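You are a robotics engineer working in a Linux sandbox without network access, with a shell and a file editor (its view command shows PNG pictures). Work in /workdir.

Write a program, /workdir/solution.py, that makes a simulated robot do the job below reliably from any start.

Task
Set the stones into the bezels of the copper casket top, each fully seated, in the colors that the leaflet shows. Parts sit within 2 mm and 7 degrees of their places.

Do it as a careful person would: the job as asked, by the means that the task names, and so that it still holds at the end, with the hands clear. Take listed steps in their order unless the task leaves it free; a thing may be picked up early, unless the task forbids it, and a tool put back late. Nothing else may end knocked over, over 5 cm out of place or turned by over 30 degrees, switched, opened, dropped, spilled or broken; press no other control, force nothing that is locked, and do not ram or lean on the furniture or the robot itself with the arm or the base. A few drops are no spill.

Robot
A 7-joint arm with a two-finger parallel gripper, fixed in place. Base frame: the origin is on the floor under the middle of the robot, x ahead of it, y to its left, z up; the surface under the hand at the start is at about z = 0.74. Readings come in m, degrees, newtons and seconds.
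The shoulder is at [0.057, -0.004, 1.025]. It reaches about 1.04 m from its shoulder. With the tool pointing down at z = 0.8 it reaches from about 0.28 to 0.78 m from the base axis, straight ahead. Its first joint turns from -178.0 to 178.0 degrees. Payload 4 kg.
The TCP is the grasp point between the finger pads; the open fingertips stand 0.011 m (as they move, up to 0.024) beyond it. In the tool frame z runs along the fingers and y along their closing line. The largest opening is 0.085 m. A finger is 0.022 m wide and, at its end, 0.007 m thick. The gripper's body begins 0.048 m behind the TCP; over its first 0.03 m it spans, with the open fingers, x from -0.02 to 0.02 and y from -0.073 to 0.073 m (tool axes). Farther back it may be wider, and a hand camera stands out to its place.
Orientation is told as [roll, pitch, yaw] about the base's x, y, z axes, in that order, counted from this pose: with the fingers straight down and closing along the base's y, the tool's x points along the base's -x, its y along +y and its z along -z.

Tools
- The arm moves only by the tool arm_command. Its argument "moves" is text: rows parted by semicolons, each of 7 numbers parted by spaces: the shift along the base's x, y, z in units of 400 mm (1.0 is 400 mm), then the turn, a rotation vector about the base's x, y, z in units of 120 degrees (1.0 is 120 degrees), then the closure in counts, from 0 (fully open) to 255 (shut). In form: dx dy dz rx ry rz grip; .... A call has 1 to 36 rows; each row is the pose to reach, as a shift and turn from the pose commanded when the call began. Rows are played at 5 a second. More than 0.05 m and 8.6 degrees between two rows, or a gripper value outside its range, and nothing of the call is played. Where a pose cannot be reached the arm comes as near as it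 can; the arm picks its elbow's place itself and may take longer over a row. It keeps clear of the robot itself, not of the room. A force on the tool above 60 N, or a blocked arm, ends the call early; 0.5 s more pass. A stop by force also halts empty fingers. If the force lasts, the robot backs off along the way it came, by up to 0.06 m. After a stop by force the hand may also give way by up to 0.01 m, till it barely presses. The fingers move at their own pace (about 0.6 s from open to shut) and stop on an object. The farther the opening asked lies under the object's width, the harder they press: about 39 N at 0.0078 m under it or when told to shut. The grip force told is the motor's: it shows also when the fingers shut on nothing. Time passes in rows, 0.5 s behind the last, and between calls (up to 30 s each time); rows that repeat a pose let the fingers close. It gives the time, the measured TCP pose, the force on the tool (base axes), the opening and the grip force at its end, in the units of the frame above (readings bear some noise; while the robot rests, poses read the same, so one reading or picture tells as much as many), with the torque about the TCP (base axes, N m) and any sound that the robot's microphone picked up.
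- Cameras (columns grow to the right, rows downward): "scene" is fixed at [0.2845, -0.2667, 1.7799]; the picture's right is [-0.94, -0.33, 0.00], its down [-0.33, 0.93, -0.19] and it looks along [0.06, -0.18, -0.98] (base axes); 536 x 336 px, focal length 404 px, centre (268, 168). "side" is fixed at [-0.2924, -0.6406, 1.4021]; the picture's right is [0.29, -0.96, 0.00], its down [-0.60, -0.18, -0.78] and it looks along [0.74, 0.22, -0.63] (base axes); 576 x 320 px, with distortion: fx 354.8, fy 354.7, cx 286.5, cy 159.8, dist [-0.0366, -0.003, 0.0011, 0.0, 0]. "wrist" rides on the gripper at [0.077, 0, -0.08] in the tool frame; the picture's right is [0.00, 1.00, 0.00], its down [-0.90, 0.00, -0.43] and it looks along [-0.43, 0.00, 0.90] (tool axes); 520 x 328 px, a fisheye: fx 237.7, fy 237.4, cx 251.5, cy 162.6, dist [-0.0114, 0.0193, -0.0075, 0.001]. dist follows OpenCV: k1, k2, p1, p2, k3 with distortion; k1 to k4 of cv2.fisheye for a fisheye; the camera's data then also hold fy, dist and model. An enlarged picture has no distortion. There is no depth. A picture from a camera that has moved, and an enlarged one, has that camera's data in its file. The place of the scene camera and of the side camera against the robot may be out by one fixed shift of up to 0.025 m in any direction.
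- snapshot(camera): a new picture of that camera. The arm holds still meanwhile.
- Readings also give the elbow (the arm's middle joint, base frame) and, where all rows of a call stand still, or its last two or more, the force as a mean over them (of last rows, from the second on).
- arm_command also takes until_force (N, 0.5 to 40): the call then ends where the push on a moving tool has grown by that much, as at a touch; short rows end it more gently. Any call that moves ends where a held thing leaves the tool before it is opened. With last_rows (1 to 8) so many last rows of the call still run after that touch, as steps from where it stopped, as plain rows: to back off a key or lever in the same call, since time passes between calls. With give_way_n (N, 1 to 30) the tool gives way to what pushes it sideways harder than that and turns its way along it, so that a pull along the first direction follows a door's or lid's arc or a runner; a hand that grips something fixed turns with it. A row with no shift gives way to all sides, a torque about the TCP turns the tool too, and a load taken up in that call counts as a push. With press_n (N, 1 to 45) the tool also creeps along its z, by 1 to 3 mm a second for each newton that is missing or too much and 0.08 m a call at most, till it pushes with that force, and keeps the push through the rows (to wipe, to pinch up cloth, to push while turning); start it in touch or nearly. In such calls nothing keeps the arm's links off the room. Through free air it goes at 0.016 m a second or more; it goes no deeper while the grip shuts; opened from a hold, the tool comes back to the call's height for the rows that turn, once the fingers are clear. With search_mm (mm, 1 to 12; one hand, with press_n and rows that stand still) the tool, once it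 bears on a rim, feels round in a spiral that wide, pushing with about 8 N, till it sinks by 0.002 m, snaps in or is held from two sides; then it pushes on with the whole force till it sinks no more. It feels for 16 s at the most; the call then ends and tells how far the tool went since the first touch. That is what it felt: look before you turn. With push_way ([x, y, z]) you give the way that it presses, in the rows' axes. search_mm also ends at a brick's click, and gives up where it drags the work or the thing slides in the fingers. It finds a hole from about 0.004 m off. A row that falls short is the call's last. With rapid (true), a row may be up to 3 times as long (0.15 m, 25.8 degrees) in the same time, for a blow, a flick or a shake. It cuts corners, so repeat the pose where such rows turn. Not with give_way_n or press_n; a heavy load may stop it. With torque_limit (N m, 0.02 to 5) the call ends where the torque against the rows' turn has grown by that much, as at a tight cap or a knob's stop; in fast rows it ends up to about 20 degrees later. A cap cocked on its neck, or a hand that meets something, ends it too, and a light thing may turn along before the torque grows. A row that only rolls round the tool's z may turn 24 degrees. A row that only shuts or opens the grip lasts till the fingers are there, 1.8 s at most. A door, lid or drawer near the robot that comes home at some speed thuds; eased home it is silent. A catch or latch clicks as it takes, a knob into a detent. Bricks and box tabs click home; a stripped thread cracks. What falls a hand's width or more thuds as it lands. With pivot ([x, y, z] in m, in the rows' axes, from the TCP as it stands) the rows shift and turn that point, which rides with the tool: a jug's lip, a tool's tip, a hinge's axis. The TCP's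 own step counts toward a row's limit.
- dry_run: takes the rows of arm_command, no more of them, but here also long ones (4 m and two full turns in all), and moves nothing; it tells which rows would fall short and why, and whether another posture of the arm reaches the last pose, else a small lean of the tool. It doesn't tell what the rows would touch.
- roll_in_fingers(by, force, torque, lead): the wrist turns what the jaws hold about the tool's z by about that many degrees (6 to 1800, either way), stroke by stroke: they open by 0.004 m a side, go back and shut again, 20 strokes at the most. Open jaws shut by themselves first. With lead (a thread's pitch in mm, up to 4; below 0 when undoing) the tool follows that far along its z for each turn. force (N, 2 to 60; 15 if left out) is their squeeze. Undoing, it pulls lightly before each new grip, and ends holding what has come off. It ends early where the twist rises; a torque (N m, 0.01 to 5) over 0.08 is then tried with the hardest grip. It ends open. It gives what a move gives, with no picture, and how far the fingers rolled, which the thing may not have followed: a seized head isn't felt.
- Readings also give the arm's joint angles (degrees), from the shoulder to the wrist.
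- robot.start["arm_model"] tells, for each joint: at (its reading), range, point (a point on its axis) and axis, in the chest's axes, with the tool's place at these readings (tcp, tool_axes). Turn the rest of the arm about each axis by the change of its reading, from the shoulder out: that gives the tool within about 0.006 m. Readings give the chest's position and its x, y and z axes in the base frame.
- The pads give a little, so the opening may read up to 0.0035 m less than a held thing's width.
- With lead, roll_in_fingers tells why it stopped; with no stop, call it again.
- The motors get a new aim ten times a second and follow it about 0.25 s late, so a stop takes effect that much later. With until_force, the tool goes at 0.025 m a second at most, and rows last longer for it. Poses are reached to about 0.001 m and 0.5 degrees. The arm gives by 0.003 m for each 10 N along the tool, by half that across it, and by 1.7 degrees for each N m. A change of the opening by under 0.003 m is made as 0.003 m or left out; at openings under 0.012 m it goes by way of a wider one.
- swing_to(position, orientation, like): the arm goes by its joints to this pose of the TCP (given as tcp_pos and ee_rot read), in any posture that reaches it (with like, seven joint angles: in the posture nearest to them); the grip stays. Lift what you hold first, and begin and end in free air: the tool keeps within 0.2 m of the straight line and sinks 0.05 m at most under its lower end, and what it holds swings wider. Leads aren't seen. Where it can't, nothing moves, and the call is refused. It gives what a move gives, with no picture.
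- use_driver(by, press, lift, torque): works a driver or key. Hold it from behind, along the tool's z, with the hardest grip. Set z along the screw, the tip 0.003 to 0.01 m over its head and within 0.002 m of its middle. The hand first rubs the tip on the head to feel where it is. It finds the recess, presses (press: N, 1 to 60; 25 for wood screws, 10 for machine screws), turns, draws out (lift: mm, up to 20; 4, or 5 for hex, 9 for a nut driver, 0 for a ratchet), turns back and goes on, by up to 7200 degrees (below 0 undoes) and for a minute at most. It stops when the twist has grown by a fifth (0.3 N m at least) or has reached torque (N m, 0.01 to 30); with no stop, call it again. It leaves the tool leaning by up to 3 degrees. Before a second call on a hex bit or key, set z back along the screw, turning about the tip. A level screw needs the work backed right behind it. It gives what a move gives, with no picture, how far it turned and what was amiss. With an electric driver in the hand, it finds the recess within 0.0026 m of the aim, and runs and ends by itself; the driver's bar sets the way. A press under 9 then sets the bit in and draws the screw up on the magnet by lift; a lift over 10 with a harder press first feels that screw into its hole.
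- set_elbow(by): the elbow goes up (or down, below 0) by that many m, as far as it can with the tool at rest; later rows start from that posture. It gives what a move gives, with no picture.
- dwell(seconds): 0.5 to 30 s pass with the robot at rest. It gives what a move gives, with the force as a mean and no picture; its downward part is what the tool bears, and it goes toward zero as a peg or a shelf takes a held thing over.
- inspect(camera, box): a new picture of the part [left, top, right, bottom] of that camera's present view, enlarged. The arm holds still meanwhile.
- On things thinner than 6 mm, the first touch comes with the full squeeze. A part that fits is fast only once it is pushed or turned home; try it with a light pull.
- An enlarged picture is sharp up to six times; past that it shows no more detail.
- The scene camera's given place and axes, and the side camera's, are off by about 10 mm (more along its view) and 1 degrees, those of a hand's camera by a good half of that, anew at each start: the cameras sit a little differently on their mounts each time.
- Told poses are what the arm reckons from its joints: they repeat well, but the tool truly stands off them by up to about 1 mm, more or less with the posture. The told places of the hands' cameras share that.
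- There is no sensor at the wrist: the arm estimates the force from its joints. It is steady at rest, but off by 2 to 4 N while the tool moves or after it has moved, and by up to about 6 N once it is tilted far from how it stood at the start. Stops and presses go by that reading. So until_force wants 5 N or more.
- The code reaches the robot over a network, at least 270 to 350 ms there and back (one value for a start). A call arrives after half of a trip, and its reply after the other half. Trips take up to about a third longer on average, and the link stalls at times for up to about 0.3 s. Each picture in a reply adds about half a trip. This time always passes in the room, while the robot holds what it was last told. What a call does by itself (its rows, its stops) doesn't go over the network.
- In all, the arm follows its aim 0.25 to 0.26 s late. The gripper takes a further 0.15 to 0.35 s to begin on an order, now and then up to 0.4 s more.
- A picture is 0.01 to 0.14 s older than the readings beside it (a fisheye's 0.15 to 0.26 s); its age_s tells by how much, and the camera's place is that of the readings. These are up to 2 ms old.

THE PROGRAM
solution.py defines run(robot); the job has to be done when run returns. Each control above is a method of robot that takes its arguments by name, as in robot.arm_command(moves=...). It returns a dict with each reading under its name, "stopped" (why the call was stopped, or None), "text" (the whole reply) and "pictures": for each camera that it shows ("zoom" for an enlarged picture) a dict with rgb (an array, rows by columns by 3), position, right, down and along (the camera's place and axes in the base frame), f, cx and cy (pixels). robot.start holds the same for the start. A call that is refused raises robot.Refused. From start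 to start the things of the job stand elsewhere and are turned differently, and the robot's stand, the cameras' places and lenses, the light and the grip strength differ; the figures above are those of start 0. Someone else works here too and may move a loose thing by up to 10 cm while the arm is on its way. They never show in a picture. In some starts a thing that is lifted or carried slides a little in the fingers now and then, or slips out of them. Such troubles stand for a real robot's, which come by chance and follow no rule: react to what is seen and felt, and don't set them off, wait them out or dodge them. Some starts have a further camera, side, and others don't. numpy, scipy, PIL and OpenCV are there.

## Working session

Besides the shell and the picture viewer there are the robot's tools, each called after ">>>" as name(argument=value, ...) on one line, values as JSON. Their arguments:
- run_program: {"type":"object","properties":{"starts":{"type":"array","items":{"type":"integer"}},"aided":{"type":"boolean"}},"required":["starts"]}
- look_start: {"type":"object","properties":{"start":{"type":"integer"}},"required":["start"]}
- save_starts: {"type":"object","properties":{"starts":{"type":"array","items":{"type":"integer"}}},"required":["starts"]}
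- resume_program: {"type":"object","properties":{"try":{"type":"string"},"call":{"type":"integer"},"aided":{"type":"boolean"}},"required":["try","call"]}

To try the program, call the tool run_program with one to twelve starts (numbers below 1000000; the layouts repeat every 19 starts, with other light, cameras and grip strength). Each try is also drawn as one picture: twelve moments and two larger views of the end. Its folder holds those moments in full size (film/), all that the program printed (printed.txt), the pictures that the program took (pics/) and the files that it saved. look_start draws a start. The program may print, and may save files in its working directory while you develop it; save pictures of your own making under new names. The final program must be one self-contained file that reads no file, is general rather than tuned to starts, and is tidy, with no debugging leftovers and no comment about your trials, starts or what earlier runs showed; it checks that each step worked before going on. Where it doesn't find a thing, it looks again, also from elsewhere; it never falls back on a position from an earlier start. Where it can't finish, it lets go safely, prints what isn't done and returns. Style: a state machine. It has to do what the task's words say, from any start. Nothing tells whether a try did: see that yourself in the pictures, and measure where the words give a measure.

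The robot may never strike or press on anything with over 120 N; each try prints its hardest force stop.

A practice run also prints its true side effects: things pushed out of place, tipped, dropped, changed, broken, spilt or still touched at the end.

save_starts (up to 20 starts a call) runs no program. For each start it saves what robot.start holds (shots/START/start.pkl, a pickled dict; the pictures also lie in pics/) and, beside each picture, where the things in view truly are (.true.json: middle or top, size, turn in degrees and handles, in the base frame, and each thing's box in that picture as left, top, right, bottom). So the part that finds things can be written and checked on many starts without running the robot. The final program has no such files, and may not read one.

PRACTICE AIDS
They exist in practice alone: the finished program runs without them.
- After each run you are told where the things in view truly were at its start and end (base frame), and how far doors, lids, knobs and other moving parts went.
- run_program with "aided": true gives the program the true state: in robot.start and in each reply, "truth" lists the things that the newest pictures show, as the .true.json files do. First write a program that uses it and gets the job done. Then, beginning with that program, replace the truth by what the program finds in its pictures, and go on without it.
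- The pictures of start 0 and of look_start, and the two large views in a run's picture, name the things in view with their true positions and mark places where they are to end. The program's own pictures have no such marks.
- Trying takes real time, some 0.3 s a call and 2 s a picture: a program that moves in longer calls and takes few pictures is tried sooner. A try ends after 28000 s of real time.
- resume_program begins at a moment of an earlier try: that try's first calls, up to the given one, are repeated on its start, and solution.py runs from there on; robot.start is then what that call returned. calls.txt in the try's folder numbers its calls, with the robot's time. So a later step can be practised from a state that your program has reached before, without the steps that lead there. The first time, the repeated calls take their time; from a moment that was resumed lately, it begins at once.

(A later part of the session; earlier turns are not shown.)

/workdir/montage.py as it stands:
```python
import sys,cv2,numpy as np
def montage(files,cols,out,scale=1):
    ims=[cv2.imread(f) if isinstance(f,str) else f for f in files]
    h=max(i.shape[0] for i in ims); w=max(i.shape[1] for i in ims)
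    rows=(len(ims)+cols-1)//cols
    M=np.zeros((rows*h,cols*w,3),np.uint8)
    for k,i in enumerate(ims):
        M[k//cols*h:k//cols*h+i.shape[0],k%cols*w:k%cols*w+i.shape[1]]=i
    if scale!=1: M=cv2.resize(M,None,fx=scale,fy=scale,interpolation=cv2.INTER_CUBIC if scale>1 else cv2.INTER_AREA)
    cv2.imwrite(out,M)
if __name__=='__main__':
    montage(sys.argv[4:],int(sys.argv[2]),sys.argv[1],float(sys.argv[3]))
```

View /workdir/v/a.png

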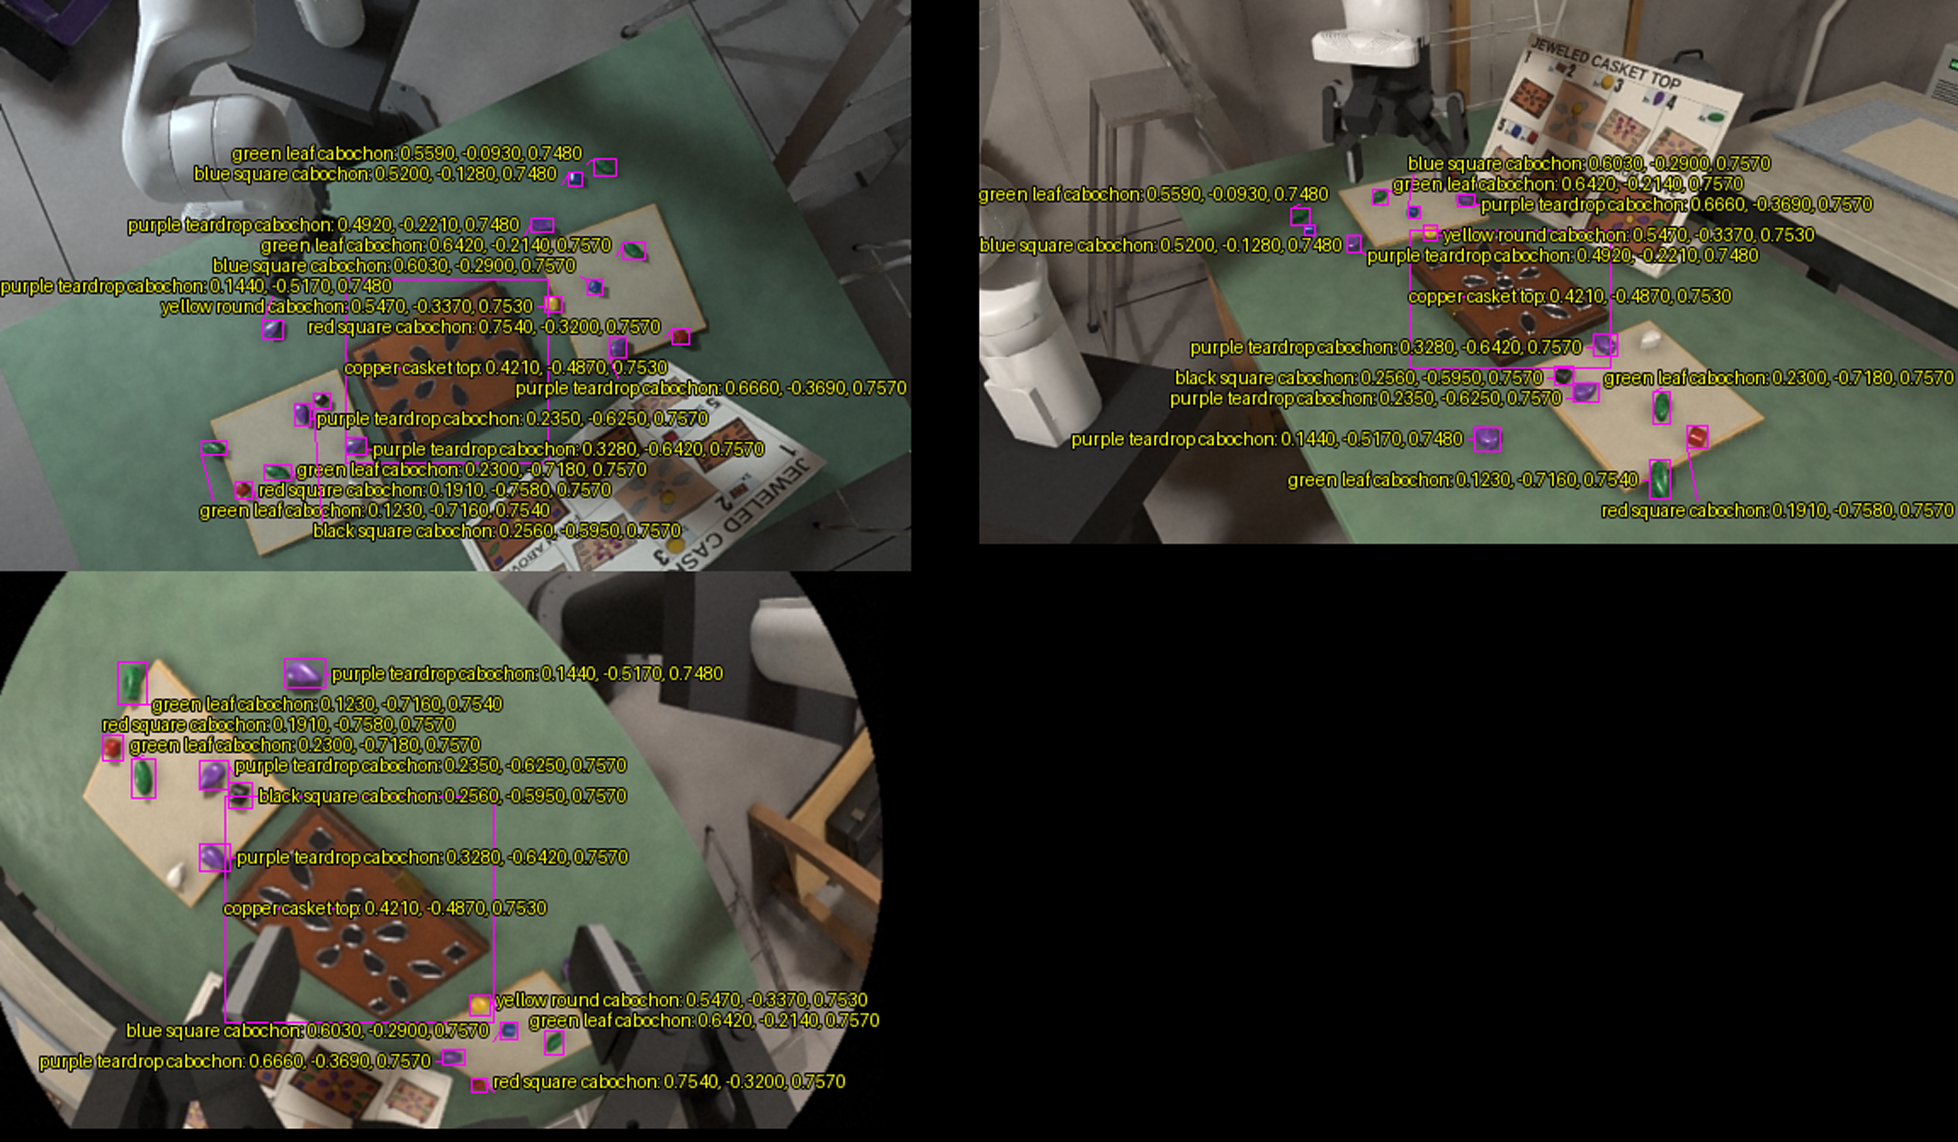

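```bash
cd /workdir; cat > lib0.py <<'E'
import numpy as np, pickle, cv2
from scipy.spatial.transform import Rotation as Rot
R0=np.diag([-1.,1,-1])
def rot_of(r): return Rot.from_euler('xyz',r['ee_rot'],degrees=True).as_matrix()@R0
def Rz(d): return Rot.from_euler('z',d,degrees=True).as_matrix()
def Ry(d): return Rot.from_euler('y',d,degrees=True).as_matrix()
def Rx(d): return Rot.from_euler('x',d,degrees=True).as_matrix()
class Arm:
    def __init__(s,robot):
        s.r=robot; s.last=robot.start; s.p=np.array(s.last['tcp_pos']); s.R=rot_of(s.last); s.g=0; s.log=[]
    def rows(s,p,R,g,step=0.04,ang=8,hold=0):
        dp=np.array(p)-s.p; dr=Rot.from_matrix(R@s.R.T).as_rotvec(degrees=True)
        n=max(1,int(np.ceil(max(np.linalg.norm(dp)/step,np.linalg.norm(dr)/ang))))
        L=[(dp*k/n/0.4,dr*k/n/120) for k in range(1,n+1)]+[(dp/0.4,dr/120)]*hold
        return ';'.join(' '.join('%.6f'%v for v in [*a,*b])+' %d'%g for a,b in L)
    def go(s,p=None,R=None,g=None,step=0.04,hold=0,**kw):
        p=s.p if p is None else np.array(p,float); R=s.R if R is None else R; g=s.g if g is None else g
        s.last=s.r.arm_command(moves=s.rows(p,R,g,step,hold=hold),**kw)
        s.p,s.R,s.g=p,R,g
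        l=s.last
        print('go',np.round(p,4),'->',l['tcp_pos'],l['ee_rot'],'F',l['ft_force'],'w',l['grip_width'],l['grasp_force'],l['stopped'],l['joint angles'],list(l['pictures']))
        if l['stopped']: s.p=np.array(l['tcp_pos']); s.R=rot_of(l)
        return l
    def keep(s,tag,r):
        s.log.append((tag,r)); return r
    def save(s): pickle.dump(s.log,open('log.pkl','wb'))
E
cat > explore1.py <<'E'
def run(robot):
    a=Arm(robot); T=robot.start['truth']
    print(T if not isinstance(T,list) else T[:2])
    th=T if isinstance(T,list) else T['things']
    ck=[t for t in th if 'casket' in t['name']][0]
    c=np.array(ck['centre']); az=np.degrees(np.arctan2(c[1],c[0]))
    u=Rz(az)@[1,0,0]
    r=a.go(c-0.08*u+[0,0,0.25],Rz(az)@R0); print(r['text']); print(r.keys())
    a.keep('over',robot.snapshot(camera='wrist'))
    r=a.keep('z',robot.inspect(camera='wrist',box=[130,40,390,204])); print(r['text']); print({k:(v if k!='rgb' else v.shape) for k,v in r['pictures']['zoom'].items()})
    a.go(c-0.05*u+[0,0,0.25],Rz(az)@Ry(-25)@R0)
    a.keep('leaf',robot.snapshot(camera='wrist'))
    r=a.keep('z',robot.inspect(camera='wrist',box=[130,40,390,250]))
    a.go(c+[0,0,0.14],Rz(az)@R0)
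    a.keep('over2',robot.snapshot(camera='wrist'))
    r=a.keep('z',robot.inspect(camera='wrist',box=[100,20,400,230]))
    r=a.keep('z',robot.inspect(camera='wrist',box=[210,100,290,160]))
    r=a.keep('z',robot.inspect(camera='scene',box=[110,0,320,130]))
    for t in th:
        if t['tilt']>1 or 'blue' in t['name']:
            p=np.array(t['centre']); az=np.degrees(np.arctan2(p[1],p[0]))
            a.go(a.p*[1,1,0]+[0,0,0.9]); a.go([p[0],p[1],0.9],Rz(az)@R0)
            a.go(p+[0,0,0.06])
            r=a.keep(t['name'],robot.inspect(camera='wrist',box=[200,140,300,220]))
    a.save()
E
cat lib0.py explore1.py > solution.py
```

```text
(no output)
```

>>> run_program(starts=[3], aided=true)

```text
start 3: the program ran to its end; ended at 45 s after 31 calls; force stops 0; side effects: none; picture: runs/003_start3/film.png
truly, at the start (base frame, m): copper casket top middle [0.421, -0.487, 0.753], turned -135.0 degrees; yellow round cabochon middle [0.547, -0.337, 0.753], turned 100.0 degrees; purple teardrop cabochon middle [0.666, -0.369, 0.757], turned -104.0 degrees; purple teardrop cabochon middle [0.328, -0.642, 0.757], turned -127.0 degrees; purple teardrop cabochon middle [0.492, -0.221, 0.748], turned -175.0 degrees; purple teardrop cabochon middle [0.235, -0.625, 0.757], turned 129.0 degrees; purple teardrop cabochon middle [0.144, -0.517, 0.748], turned -114.0 degrees; green leaf cabochon middle [0.123, -0.716, 0.754], turned 11.0 degrees; green leaf cabochon middle [0.559, -0.093, 0.748], turned -17.0 degrees; green leaf cabochon middle [0.642, -0.214, 0.757], turned -21.0 degrees; green leaf cabochon middle [0.23, -0.718, 0.757], turned 180.0 degrees; red square cabochon middle [0.754, -0.32, 0.757], turned -49.0 degrees; blue square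 cabochon middle [0.52, -0.128, 0.748], turned -163.0 degrees; red square cabochon middle [0.191, -0.758, 0.757], turned -111.0 degrees; blue square cabochon middle [0.603, -0.29, 0.757], turned 173.0 degrees; black square cabochon middle [0.256, -0.595, 0.757], turned -26.0 degrees
truly, at the end (base frame, m): copper casket top middle [0.421, -0.487, 0.753], turned -135.0 degrees; yellow round cabochon middle [0.547, -0.337, 0.753], turned 100.0 degrees; purple teardrop cabochon middle [0.666, -0.369, 0.757], turned -104.0 degrees; purple teardrop cabochon middle [0.328, -0.642, 0.757], turned -127.0 degrees; purple teardrop cabochon middle [0.492, -0.221, 0.748], turned -175.0 degrees; purple teardrop cabochon middle [0.235, -0.625, 0.757], turned 129.0 degrees; purple teardrop cabochon middle [0.144, -0.517, 0.748], turned -114.0 degrees; green leaf cabochon middle [0.123, -0.716, 0.754], turned 11.0 degrees; green leaf cabochon middle [0.559, -0.093, 0.748], turned -17.0 degrees; green leaf cabochon middle [0.642, -0.214, 0.757], turned -21.0 degrees; green leaf cabochon middle [0.23, -0.718, 0.757], turned 180.0 degrees; red square cabochon middle [0.754, -0.32, 0.757], turned -49.0 degrees; blue square cabochon middle [0.52, -0.128, 0.748], turned -163.0 degrees; red square cabochon middle [0.191, -0.758, 0.757], turned -111.0 degrees; blue square cabochon middle [0.603, -0.29, 0.757], turned 173.0 degrees; cabochon board middle [0.643, -0.275, 0.744], turned -141.0 degrees
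9.1] F [-0.7, 0.5, -0.3] w 0.0853 0.0 None [-47.8, 47.5, 12.1, 62.8, -9.1, 70.5, -169.9] []
go [ 0.421 -0.487  0.9  ] -> [0.4211, -0.4873, 0.8998] [-0.3, -0.2, -49.1] F [1.7, -1.0, -0.7] w 0.0853 0.0 None [-47.9, 47.1, 12.2, 62.2, -9.2, 71.3, -169.9] []
go [ 0.547 -0.337  0.9  ] -> [0.5475, -0.3372, 0.9] [-0.2, 0.0, -31.7] F [1.3, -0.3, 2.2] w 0.0853 0.1 None [-27.3, 45.5, 15.3, 66.0, -11.3, 69.9, -169.6] []
go [ 0.547 -0.337  0.813] -> [0.5476, -0.3374, 0.8126] [0.0, 0.0, -31.7] F [0.0, -1.0, 0.7] w 0.0853 0.0 None [-25.8, 51.6, 17.9, 71.7, -16.2, 59.2, -166.0] []
go [ 0.547 -0.337  0.9  ] -> [0.5473, -0.3367, 0.9002] [-0.1, 0.0, -31.6] F [0.4, -0.5, 0.3] w 0.0853 0.0 None [-25.1, 45.8, 20.0, 66.2, -15.0, 70.4, -167.1] []
go [ 0.492 -0.221  0.9  ] -> [0.4917, -0.2205, 0.9] [0.0, -0.5, -24.1] F [1.4, -1.4, -0.1] w 0.0853 0.0 None [-15.4, 32.0, 18.2, 92.5, -11.4, 56.8, -167.0] []
go [ 0.492 -0.221  0.808] -> [0.4923, -0.2209, 0.8076] [0.1, 0.1, -24.2] F [0.2, -0.3, 1.9] w 0.0853 0.1 None [-15.0, 40.9, 19.2, 97.3, -18.0, 44.9, -161.5] []
go [ 0.492 -0.221  0.9  ] -> [0.4919, -0.221, 0.9007] [0.1, -0.1, -24.2] F [-1.9, -1.9, -1.1] w 0.0853 0.0 None [-12.4, 32.8, 23.2, 92.0, -14.7, 58.2, -164.1] []
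go [ 0.123 -0.716  0.9  ] -> [0.1286, -0.7077, 0.8996] [-0.1, 0.1, -79.3] F [0.4, -0.1, -0.3] w 0.0853 0.0 None [-83.6, 73.9, 32.8, 3.0, -32.3, 103.7, -173.9] []
go [ 0.123 -0.716  0.814] -> [0.1282, -0.7077, 0.8142] [0.0, 0.0, -79.3] F [-0.2, -0.2, 1.2] w 0.0853 0.1 None [-78.4, 72.1, 32.5, 26.1, -30.8, 85.6, -167.1] []
go [ 0.123 -0.716  0.9  ] -> [0.1288, -0.7083, 0.9] [-0.2, -0.1, -79.3] F [0.0, 1.7, -0.9] w 0.0853 0.0 None [-83.0, 72.9, 32.1, 5.6, -31.2, 102.2, -173.2] []
go [ 0.52  -0.128  0.9  ] -> [0.5259, -0.1196, 0.9004] [-0.1, 0.1, -12.9] F [-0.1, 0.0, 0.4] w 0.0853 0.0 None [-2.0, 32.0, 19.3, 92.6, -11.9, 57.5, -167.9] []
go [ 0.52  -0.128  0.808] -> [0.5256, -0.1207, 0.809] [-0.1, 0.2, -12.9] F [-1.5, -0.4, -2.0] w 0.0853 0.0 None [-1.0, 40.6, 21.2, 98.2, -19.3, 45.0, -161.5] []
go [ 0.52  -0.128  0.9  ] -> [0.5263, -0.1206, 0.8998] [-0.1, 0.1, -12.9] F [-0.2, 0.4, -1.3] w 0.0853 0.1 None [1.7, 32.8, 25.2, 92.7, -15.7, 58.2, -164.5] []
go [ 0.603 -0.29   0.9  ] -> [0.6097, -0.2821, 0.9003] [-0.2, 0.1, -24.8] F [1.2, -1.1, 0.3] w 0.0853 0.0 None [-15.8, 50.2, 26.6, 58.7, -20.7, 75.3, -165.7] []
go [ 0.603 -0.29   0.817] -> [0.6088, -0.2822, 0.8174] [-0.2, 0.1, -24.8] F [-0.4, 0.3, -1.0] w 0.0853 0.0 None [-15.6, 55.2, 25.6, 64.8, -22.9, 64.8, -163.6] []
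```

```bash
cd /workdir; ls runs/003_start3 runs/003_start3/pics; head -c 4500 runs/003_start3/printed.txt; cat runs/003_start3/calls.txt | cut -c1-150 | head -8
```

```text
runs/003_start3:
calls.txt
film
film.png
log.pkl
pics
printed.txt
solution.py

runs/003_start3/pics:
000_scene.json
000_scene.png
000_side.json
000_side.png
000_wrist.json
000_wrist.png
002_wrist.json
002_wrist.png
003_zoom.json
003_zoom.png
005_wrist.json
005_wrist.png
007_zoom.json
007_zoom.png
009_wrist.json
009_wrist.png
010_zoom.json
010_zoom.png
011_zoom.json
011_zoom.png
012_zoom.json
012_zoom.png
017_zoom.json
017_zoom.png
022_zoom.json
022_zoom.png
028_zoom.json
028_zoom.png
033_zoom.json
033_zoom.png
038_zoom.json
038_zoom.png
[{'name': 'copper casket top', 'centre': [0.421, -0.487, 0.753], 'size': [0.26, 0.192, 0.026], 'yaw': -135.0, 'tilt': 0, 'foot_top_z': [0.74, 0.766]}, {'name': 'yellow round cabochon', 'centre': [0.547, -0.337, 0.753], 'size': [0.024, 0.024, 0.017], 'yaw': 100.0, 'tilt': 36, 'foot_top_z': [0.737, 0.77]}]
go [ 0.3687 -0.4265  1.003 ] -> [0.369, -0.4265, 1.0032] [0.0, 0.1, -49.2] F [-0.9, -1.7, 0.7] w 0.0853 0.1 None [-49.6, 31.6, 8.1, 71.5, -4.4, 77.3, -171.7] []
t: 2.3
tcp_pos: [0.369, -0.4265, 1.0032]
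ee_rot: [0.0, 0.1, -49.2]
ft_force: [-0.9, -1.7, 0.7]
moment: [0.16, -0.07, 0.03]
grip_width: 0.0853
grasp_force: 0.1
joint angles: [-49.6, 31.6, 8.1, 71.5, -4.4, 77.3, -171.7]
elbow: [0.1991, -0.172, 1.383]
joints allow a turn about the tool's z of: [10.0, -360.0]
chest position: [0.0001, 0.0001, 1.0247]
chest axes: [[1.0, 0.0, 0.0], [0.0, 1.0, 0.0], [0.0, 0.0, 1.0]]
dict_keys(['stopped', 'text', 't', 'tcp_pos', 'ee_rot', 'ft_force', 'moment', 'grip_width', 'grasp_force', 'joint angles', 'elbow', "joints allow a turn about the tool's z of", 'chest position', 'chest axes', 'truth', 'pictures'])
1.60 times; it has an f, cx and cy of its own
{'position': array([ 0.3185, -0.3685,  1.0833]), 'right': array([7.572e-01, 6.532e-01, 7.000e-04]), 'down': array([ 0.5897, -0.6841,  0.4292]), 'along': array([ 0.2808, -0.3245, -0.9032]), 'f': 380.5, 'cx': 238.4, 'cy': 346.5, 'age_s': 0.18, 'rgb': (520, 520, 3)}
go [ 0.3883 -0.4492  1.003 ] -> [0.3882, -0.449, 1.0035] [0.0, -24.8, -48.9] F [-0.2, -2.3, -0.8] w 0.0853 0.0 None [-50.5, 19.8, 6.8, 95.9, -8.4, 40.0, -167.3] []
go [ 0.421 -0.487  0.893] -> [0.4206, -0.4867, 0.8933] [-0.3, -0.1, -49.1] F [-0.7, 0.5, -0.3] w 0.0853 0.0 None [-47.8, 47.5, 12.1, 62.8, -9.1, 70.5, -169.9] []
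go [ 0.421 -0.487  0.9  ] -> [0.4211, -0.4873, 0.8998] [-0.3, -0.2, -49.1] F [1.7, -1.0, -0.7] w 0.0853 0.0 None [-47.9, 47.1, 12.2, 62.2, -9.2, 71.3, -169.9] []
go [ 0.547 -0.337  0.9  ] -> [0.5475, -0.3372, 0.9] [-0.2, 0.0, -31.7] F [1.3, -0.3, 2.2] w 0.0853 0.1 None [-27.3, 45.5, 15.3, 66.0, -11.3, 69.9, -169.6] []
go [ 0.547 -0.337  0.813] -> [0.5476, -0.3374, 0.8126] [0.0, 0.0, -31.7] F [0.0, -1.0, 0.7] w 0.0853 0.0 None [-25.8, 51.6, 17.9, 71.7, -16.2, 59.2, -166.0] []
go [ 0.547 -0.337  0.9  ] -> [0.5473, -0.3367, 0.9002] [-0.1, 0.0, -31.6] F [0.4, -0.5, 0.3] w 0.0853 0.0 None [-25.1, 45.8, 20.0, 66.2, -15.0, 70.4, -167.1] []
go [ 0.492 -0.221  0.9  ] -> [0.4917, -0.2205, 0.9] [0.0, -0.5, -24.1] F [1.4, -1.4, -0.1] w 0.0853 0.0 None [-15.4, 32.0, 18.2, 92.5, -11.4, 56.8, -167.0] []
go [ 0.492 -0.221  0.808] -> [0.4923, -0.2209, 0.8076] [0.1, 0.1, -24.2] F [0.2, -0.3, 1.9] w 0.0853 0.1 None [-15.0, 40.9, 19.2, 97.3, -18.0, 44.9, -161.5] []
go [ 0.492 -0.221  0.9  ] -> [0.4919, -0.221, 0.9007] [0.1, -0.1, -24.2] F [-1.9, -1.9, -1.1] w 0.0853 0.0 None [-12.4, 32.8, 23.2, 92.0, -14.7, 58.2, -164.1] []
go [ 0.123 -0.716  0.9  ] -> [0.1286, -0.7077, 0.8996] [-0.1, 0.1, -79.3] F [0.4, -0.1, -0.3] w 0.0853 0.0 None [-83.6, 73.9, 32.8, 3.0, -32.3, 103.7, -173.9] []
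go [ 0.123 -0.716  0.814] -> [0.1282, -0.7077, 0.8142] [0.0, 0.0, -79.3] F [-0.2, -0.2, 1.2] w 0.0853 0.1 None [-78.4, 72.1, 32.5, 26.1, -30.8, 85.6, -167.1] []
go [ 0.123 -0.716  0.9  ] -> [0.1288, -0.7083, 0.9] [-0.2, -0.1, -79.3] F [0.0, 1.7, -0.9] w 0.0853 0.0 None [-83.0, 72.9, 32.1, 5.6, -31.2, 102.2, -173.2] []
go [ 0.52  -0.128  0.9  ] -> [0.5259, -0.1196, 0.9004] [-0.1, 0.1, -12.9] F [-0.1, 0.0, 0.4] w 0.0853 0.0 None [-2.0, 32.0, 19.3, 92.6, -11.9, 57.5, -167.9] []
go [ 0.52  -0.128  0.808] -> [0.5256, -0.1207, 0.809] [-0.1, 0.2, -12.9] F [-1.5, -0.4, -2.0] w 0.0853 0.0 None [-1.0, 40.6, 21.2, 98.2, -19.3, 45.0, -161.5] []
go [ 0.52  -0.128  0.9  ] -> [0.5263, -0.1206, 0.8998] [-0.1, 0.1, -12.9] F [-0.2, 0.4, -1.3] w 0.0853 0.1 None [1.7, 32.8, 25.2, 92.7, -15.7, 58.2, -164.5] []
go [ 0.603 -0.29   0.9  ] -> [0.6097, -0.2821, 0.9003] [-0.2, 0.1, -24.8] F [1.2, -1.1, 0.3] w 0.0853 0.0 None [-15.8, 50.2, 26.6, 58.7, -20.7, 75.3, -165.7] []
go [ 0.603 -0.29   0.817] -> [0.6088, -0.2822, 0.8174] [-0.2, 0.1, -24.8] F [-0.4, 0.3, -1.0] w 0.0853 0.0 None [-15.6, 55.2, 25.6, 64.8, -22.9, 64.8, -163.6] []
1 2.3 s arm_command
2 2.7 s snapshot
3 3.1 s inspect
4 4.9 s arm_command
5 5.2 s snapshot
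6 5.8 s inspect
7 7.5 s arm_command
8 7.9 s snapshot
```

```bash
cd /workdir; P=runs/003_start3/pics; python3 montage.py v/a.png 3 1.2 $P/003_zoom.png $P/007_zoom.png $P/010_zoom.png $P/011_zoom.png $P/012_zoom.png $P/009_wrist.png;  python3 montage.py v/b.png 3 1 $P/0{17,22,28,33,38}_zoom.png; cat $P/*zoom.json
```

```text
{"position": [0.3185, -0.3685, 1.0833], "right": [0.7572, 0.6532, 0.0007], "down": [0.5897, -0.6841, 0.4292], "along": [0.2808, -0.3245, -0.9032], "f": 380.5, "cx": 238.4, "cy": 346.5, "age_s": 0.18}{"position": [0.3201, -0.3711, 1.044], "right": [0.7548, 0.6559, -0.0003], "down": [0.4183, -0.481, 0.7704], "along": [0.5052, -0.5817, -0.6375], "f": 380.5, "cx": 238.4, "cy": 300.6, "age_s": 0.174}{"position": [0.3702, -0.4277, 0.9726], "right": [0.7558, 0.6548, -0.0046], "down": [0.5915, -0.6796, 0.4339], "along": [0.281, -0.3307, -0.901], "f": 301.8, "cx": 263.5, "cy": 332.5, "age_s": 0.164}{"position": [0.3702, -0.4277, 0.9727], "right": [0.7558, 0.6547, -0.0046], "down": [0.5914, -0.6795, 0.4341], "along": [0.2811, -0.3309, -0.9009], "f": 1492.2, "cx": 270.0, "cy": 471.7, "age_s": 0.176}{"position": [0.4121, -0.5002, 1.778], "right": [0.9532, 0.3024, 0.0], "down": [0.3002, -0.946, -0.1226], "along": [-0.0371, 0.1168, -0.9925], "f": 968.2, "cx": 403.3, "cy": 428.8, "age_s": 0.11}{"position": [0.4816, -0.2969, 0.8928], "right": [0.5256, 0.8508, -0.0008], "down": [0.7679, -0.4738, 0.4312], "along": [0.3663, -0.2273, -0.9023], "f": 1192.6, "cx": 268.0, "cy": 167.8, "age_s": 0.165}{"position": [0.4216, -0.1893, 0.8879], "right": [0.4109, 0.9117, 0.0025], "down": [0.8223, -0.3717, 0.431], "along": [0.3938, -0.175, -0.9023], "f": 1192.6, "cx": 268.0, "cy": 167.8, "age_s": 0.185}{"position": [0.1141, -0.632, 0.8939], "right": [0.9827, 0.1852, -0.0009], "down":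 [0.1675, -0.8868, 0.4306], "along": [0.079, -0.4233, -0.9026], "f": 1192.6, "cx": 268.0, "cy": 167.8, "age_s": 0.16}{"position": [0.4506, -0.1031, 0.8896], "right": [0.2243, 0.9745, -0.0013], "down": [0.8805, -0.2021, 0.4289], "along": [0.4178, -0.0973, -0.9033], "f": 1192.6, "cx": 268.0, "cy": 167.8, "age_s": 0.168}{"position": [0.5388, -0.2497, 0.8975], "right": [0.4204, 0.9073, -0.0031], "down": [0.8197, -0.3784, 0.4299], "along": [0.3889, -0.1833, -0.9029], "f": 1192.6, "cx": 268.0, "cy": 167.8, "age_s": 0.159}
```

View /workdir/v/a.png

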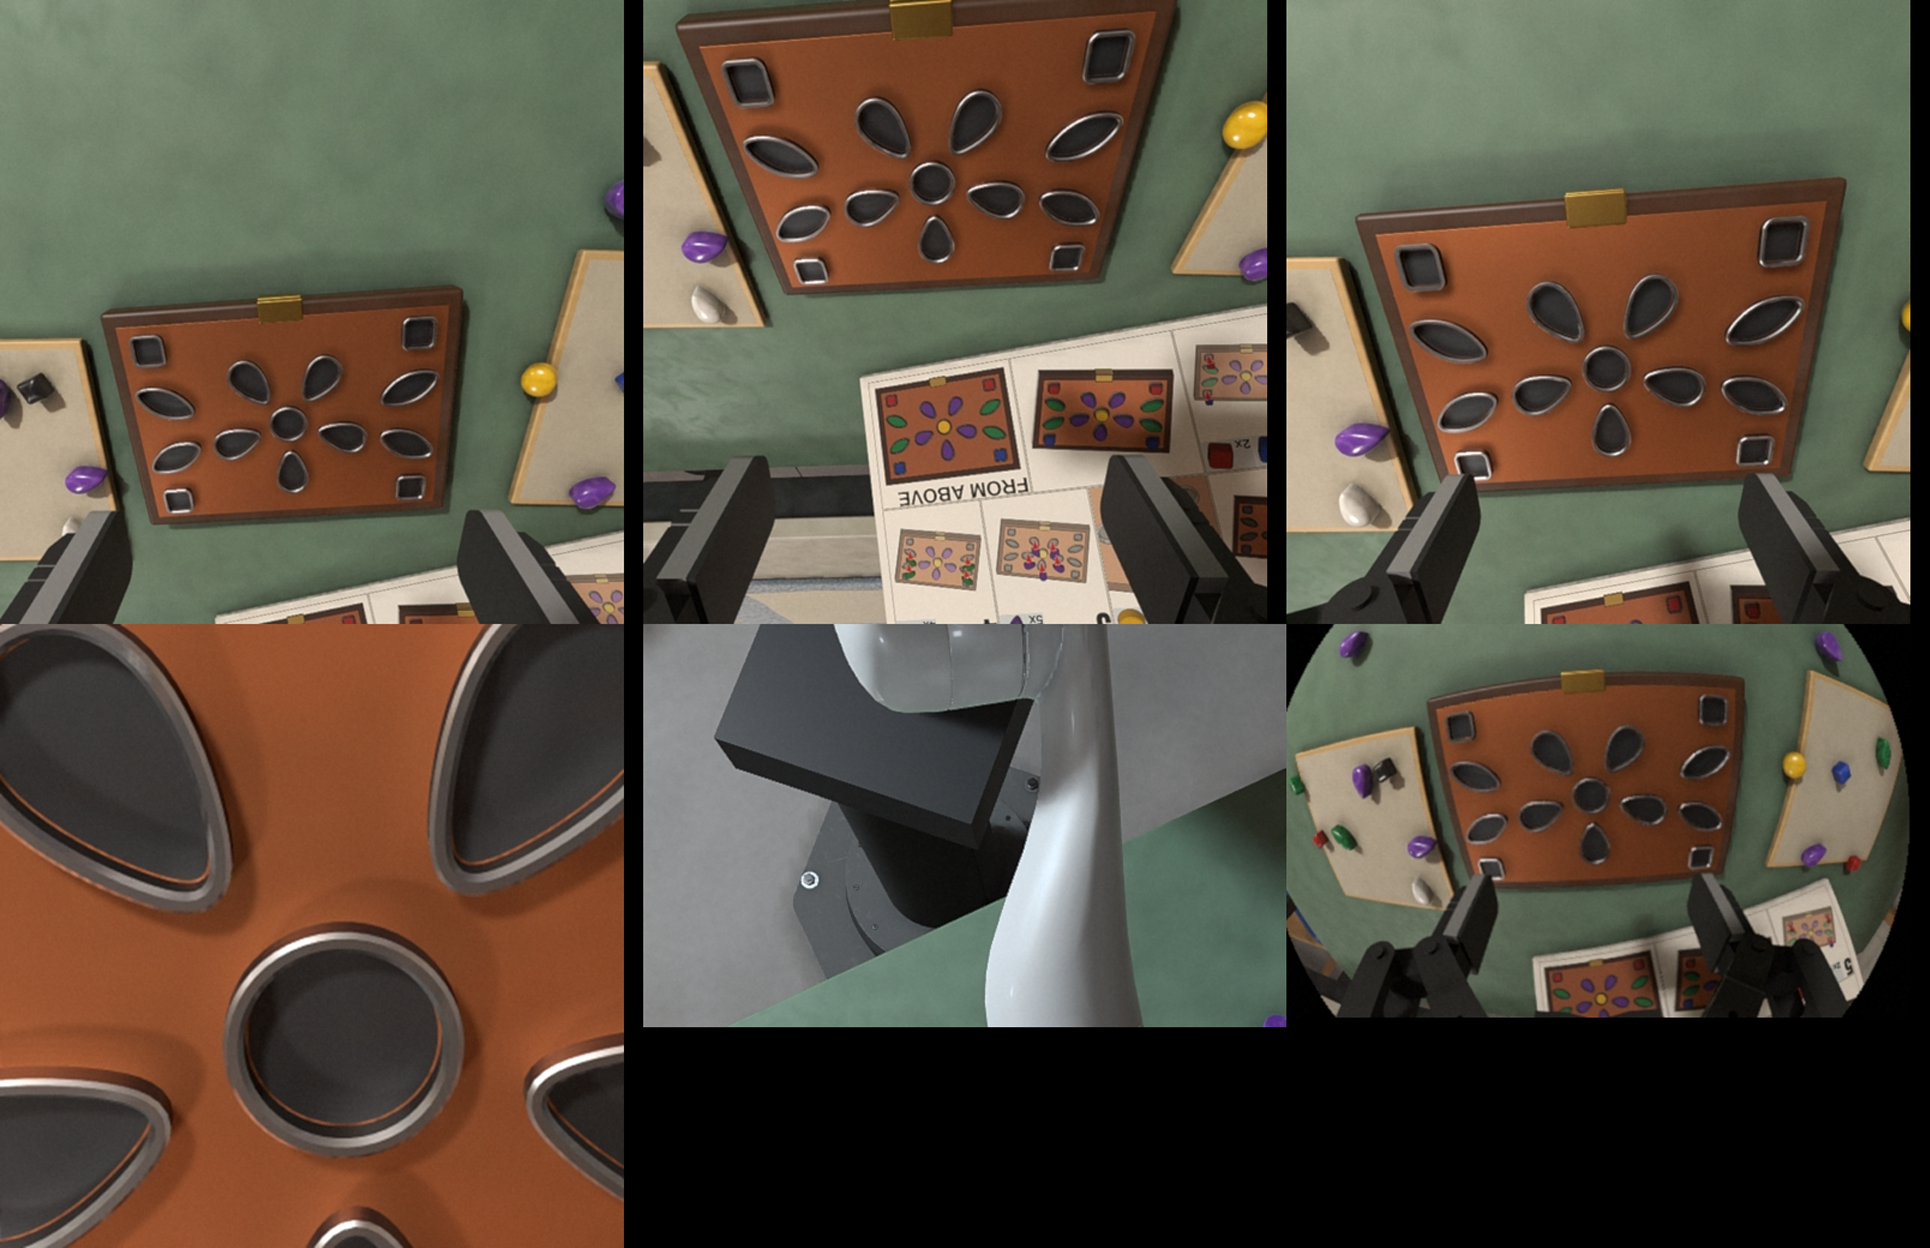

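View /workdir/v/b.png

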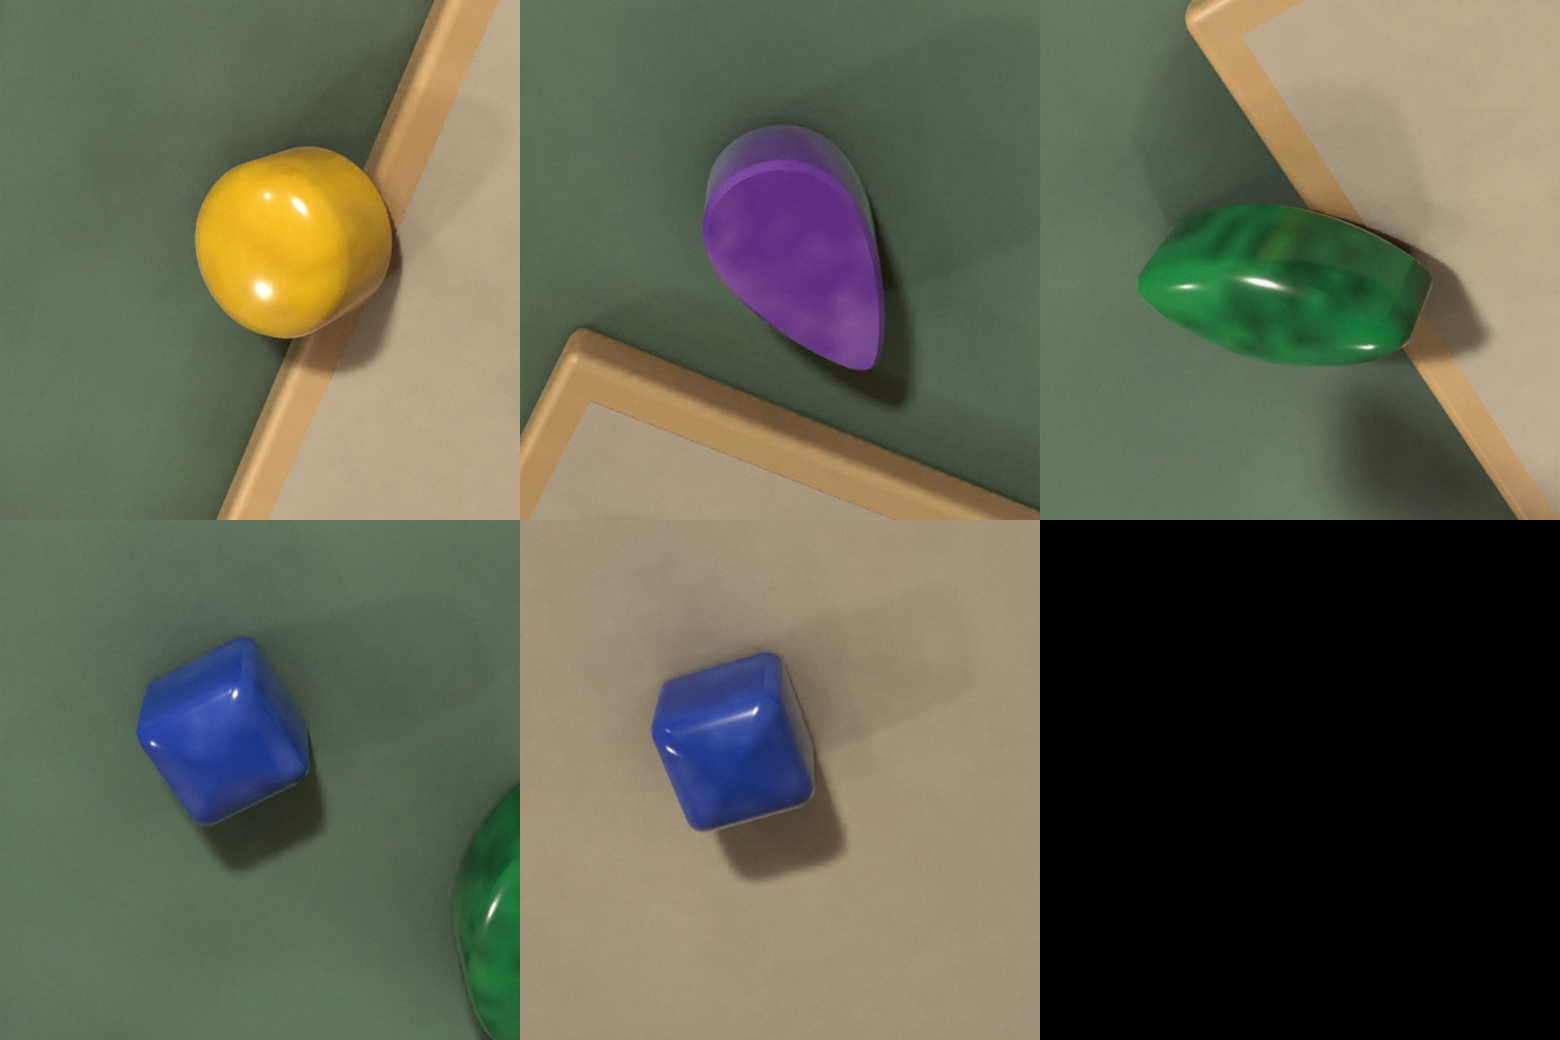

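```bash
cd /workdir
cat > lib0.py <<'E'
import numpy as np, pickle, cv2, time
from scipy.spatial.transform import Rotation as Rot
R0=np.diag([-1.,1,-1])
def rot_of(r): return Rot.from_euler('xyz',r['ee_rot'],degrees=True).as_matrix()@R0
def Rz(d): return Rot.from_euler('z',d,degrees=True).as_matrix()
def Ry(d): return Rot.from_euler('y',d,degrees=True).as_matrix()
def Rx(d): return Rot.from_euler('x',d,degrees=True).as_matrix()
def wrap(a): return (a+180)%360-180
def azim(p): return np.degrees(np.arctan2(p[1],p[0]-0.06))
def tool(head,pitch=0,roll=0):
    # head: heading of camera side; pitch>0 leans the tool body toward the camera side (camera low)
    return Rz(head)@Ry(pitch)@Rx(roll)@np.diag([1.,-1,-1])
def split(R):
    a=R[:,2]; ax=np.cross([0,0,-1],a); s=np.linalg.norm(ax); t=ax/max(s,1e-9)*np.arctan2(s,-a[2])
    x=Rot.from_rotvec(-t).apply(R[:,0]); return t,np.degrees(np.arctan2(x[1],x[0]))
class Arm:
    def __init__(s,robot):
        s.r=robot; s.last=robot.start; s.g=0; s.log=[]
        w=robot.start['pictures']['wrist']; s.w=w
        s.Rc=s.R.T@np.array([w['right'],w['down'],w['along']]).T; s.pc=s.R.T@(w['position']-s.p)
    @property
    def p(s): return np.array(s.last['tcp_pos'])
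    @property
    def R(s): return rot_of(s.last)
    def path(s,p0,R0_,p,R,step=0.04):
        t0,h0=split(R0_); t1,h1=split(R)
        a0,a1=azim(p0),azim(p); h1=h0+(a1-a0)+wrap(h1-a1)-wrap(h0-a0)
        n=max(1,int(np.ceil(max(np.linalg.norm(p-p0)/step,(abs(h1-h0)+np.degrees(np.linalg.norm(t1-t0)))/8))))
        return [(p0+(p-p0)*k,Rot.from_rotvec(t0+(t1-t0)*k).as_matrix()@tool(h0+(h1-h0)*k)) for k in np.arange(1,n+1)/n]
    def text(s,L,g):
        p0,Rr=s.p,s.R
        return ';'.join(' '.join('%.6f'%v for v in [*((p-p0)/0.4),*(Rot.from_matrix(R@Rr.T).as_rotvec(degrees=True)/120)])+' %d'%g for p,R in L)
    def go(s,p=None,R=None,g=None,step=0.04,hold=0,say=False,**kw):
        p=s.p if p is None else np.array(p,float); R=s.R if R is None else R; g=s.g if g is None else g
        L=s.path(s.p,s.R,p,R,step)+[(p,R)]*hold
        while L:
            s.last=s.r.arm_command(moves=s.text(L[:20],g),**kw); L=L[20:]
            if s.last['stopped']: break
        s.g=g; l=s.last
        e=(s.p-p)*1000; er=Rot.from_matrix(s.R@R.T).as_rotvec(degrees=True)
        if say or l['stopped'] or np.linalg.norm(e)>2: print('go',np.round(p,4),'err',e.round(1),er.round(1),'F',l['ft_force'],'w',l['grip_width'],l['grasp_force'],l['stopped'],np.round(l['joint angles']).astype(int).tolist())
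        return l
    def zoom(s,tag,X,half):
        d=s.Rc.T@(s.R.T@(np.array(X)-s.p)-s.pc); dist=np.linalg.norm(d)
        th=np.arccos(d[2]/dist); u=d[:2]/max(np.linalg.norm(d[:2]),1e-9)*th*s.w['f']+[s.w['cx'],s.w['cy']]
        h=np.arctan(half/dist)*s.w['f']; H,W=s.w['rgb'].shape[:2]
        box=[int(max(0,u[0]-h)),int(max(0,u[1]-h)),int(min(W,u[0]+h)),int(min(H,u[1]+h))]
        r=s.r.inspect(camera='wrist',box=box)
        s.log.append(dict(tag=tag,box=box,pic=r['pictures']['zoom'],p=s.p,R=s.R,q=s.last['joint angles'],w=s.last['grip_width'],truth=r.get('truth'),Rc=s.Rc,pc=s.pc)); return r
    def view(s,X,dist,R):
        # TCP that puts X on a ray a bit above the picture's middle
        d=s.Rc@np.array([0,-0.12,1.]); d/=np.linalg.norm(d)
        return np.array(X)-R@(s.pc+d*dist)
    def save(s): pickle.dump(s.log,open('log.pkl','wb'))
E
cat > explore2.py <<'E'
def run(robot):
    a=Arm(robot); th=robot.start['truth']
    ck=[t for t in th if 'casket' in t['name']][0]
    c=np.array(ck['centre'])+[0,0,0.012]; az=azim(c); u=Rz(az)@[1,0,0]
    a.go(c-0.08*u+[0,0,0.22],tool(az+90),say=True)
    for h,pt,d in [(120,0,.3),(60,0,.3),(0,-20,.3),(-60,0,.3),(-120,0,.3),(-90,-25,.3),(-90,15,.3),(90,-25,.3),(90,15,.3)]:
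        R=tool(az+h,pt); a.go(a.view(c,d,R),R,say=True); a.zoom('casket',c,0.14)
    yaw=ck['yaw']
    for name,xy in [('round',(0,0)),('tear',(0,0.036)),('leaf',(0.088,0.022)),('square',(0.1,0.064))]:
        X=c+Rz(yaw)@[xy[0],xy[1],0]
        for h,pt in [(100,-20),(100,20),(-80,20),(-20,-10)]:
            R=tool(az+h,pt); a.go(a.p+[0,0,0.03]); a.go(a.view(X,0.2,R)+[0,0,0.03],R); a.go(a.view(X,0.2,R),R); a.zoom('b_'+name,X,0.038)
    a.go(a.p*[1,1,0]+[0,0,0.95])
    R=tool(az+150,-20); a.go(c-0.05*u+[0,0,0.25],R,say=True)
    R=tool(az,-60); a.go(c+0.0*u+[0,0,0.2],R,say=True); r=robot.inspect(camera='wrist',box=[130,0,390,220])
    print(robot.dry_run(moves='0.5 0 0 0 0 0 0;1.5 0 0 0 0 0 0'))
    R=tool(az,0); a.go(c-0.1*u+[0,0,0.15],R,say=True)
    for name,near in [('square',(0.312,-0.264)),('teardrop',(0.343,-0.193)),('leaf',(0.423,-0.315)),('round',(0.551,-0.331))]:
        t=min([t for t in th if name in t['name']],key=lambda t:np.hypot(t['centre'][0]-near[0],t['centre'][1]-near[1]))
        X=np.array(t['centre']); az=azim(X)
        for h,pt in [(130,-25),(130,25),(80,30),(30,10),(-30,10),(-80,30),(-130,25)]:
            R=tool(az+h,pt); a.go(a.p*[1,1,0]+[0,0,0.87]); a.go(a.view(X,0.18,R)*[1,1,0]+[0,0,0.87],R); a.go(a.view(X,0.18,R),R); a.zoom('s_'+name,X,0.03)
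    a.go(a.p*[1,1,0]+[0,0,0.9]); a.go(None,tool(az+90))
    for g in [0,100,170,200,230,255]:
        a.go(g=g,hold=3,say=True); a.zoom('fingers',a.p+a.R@[0,0,0.015],0.06 if g<150 else 0.03)
    a.save()
E
cat lib0.py explore2.py > solution.py
```

```text
(no output)
```

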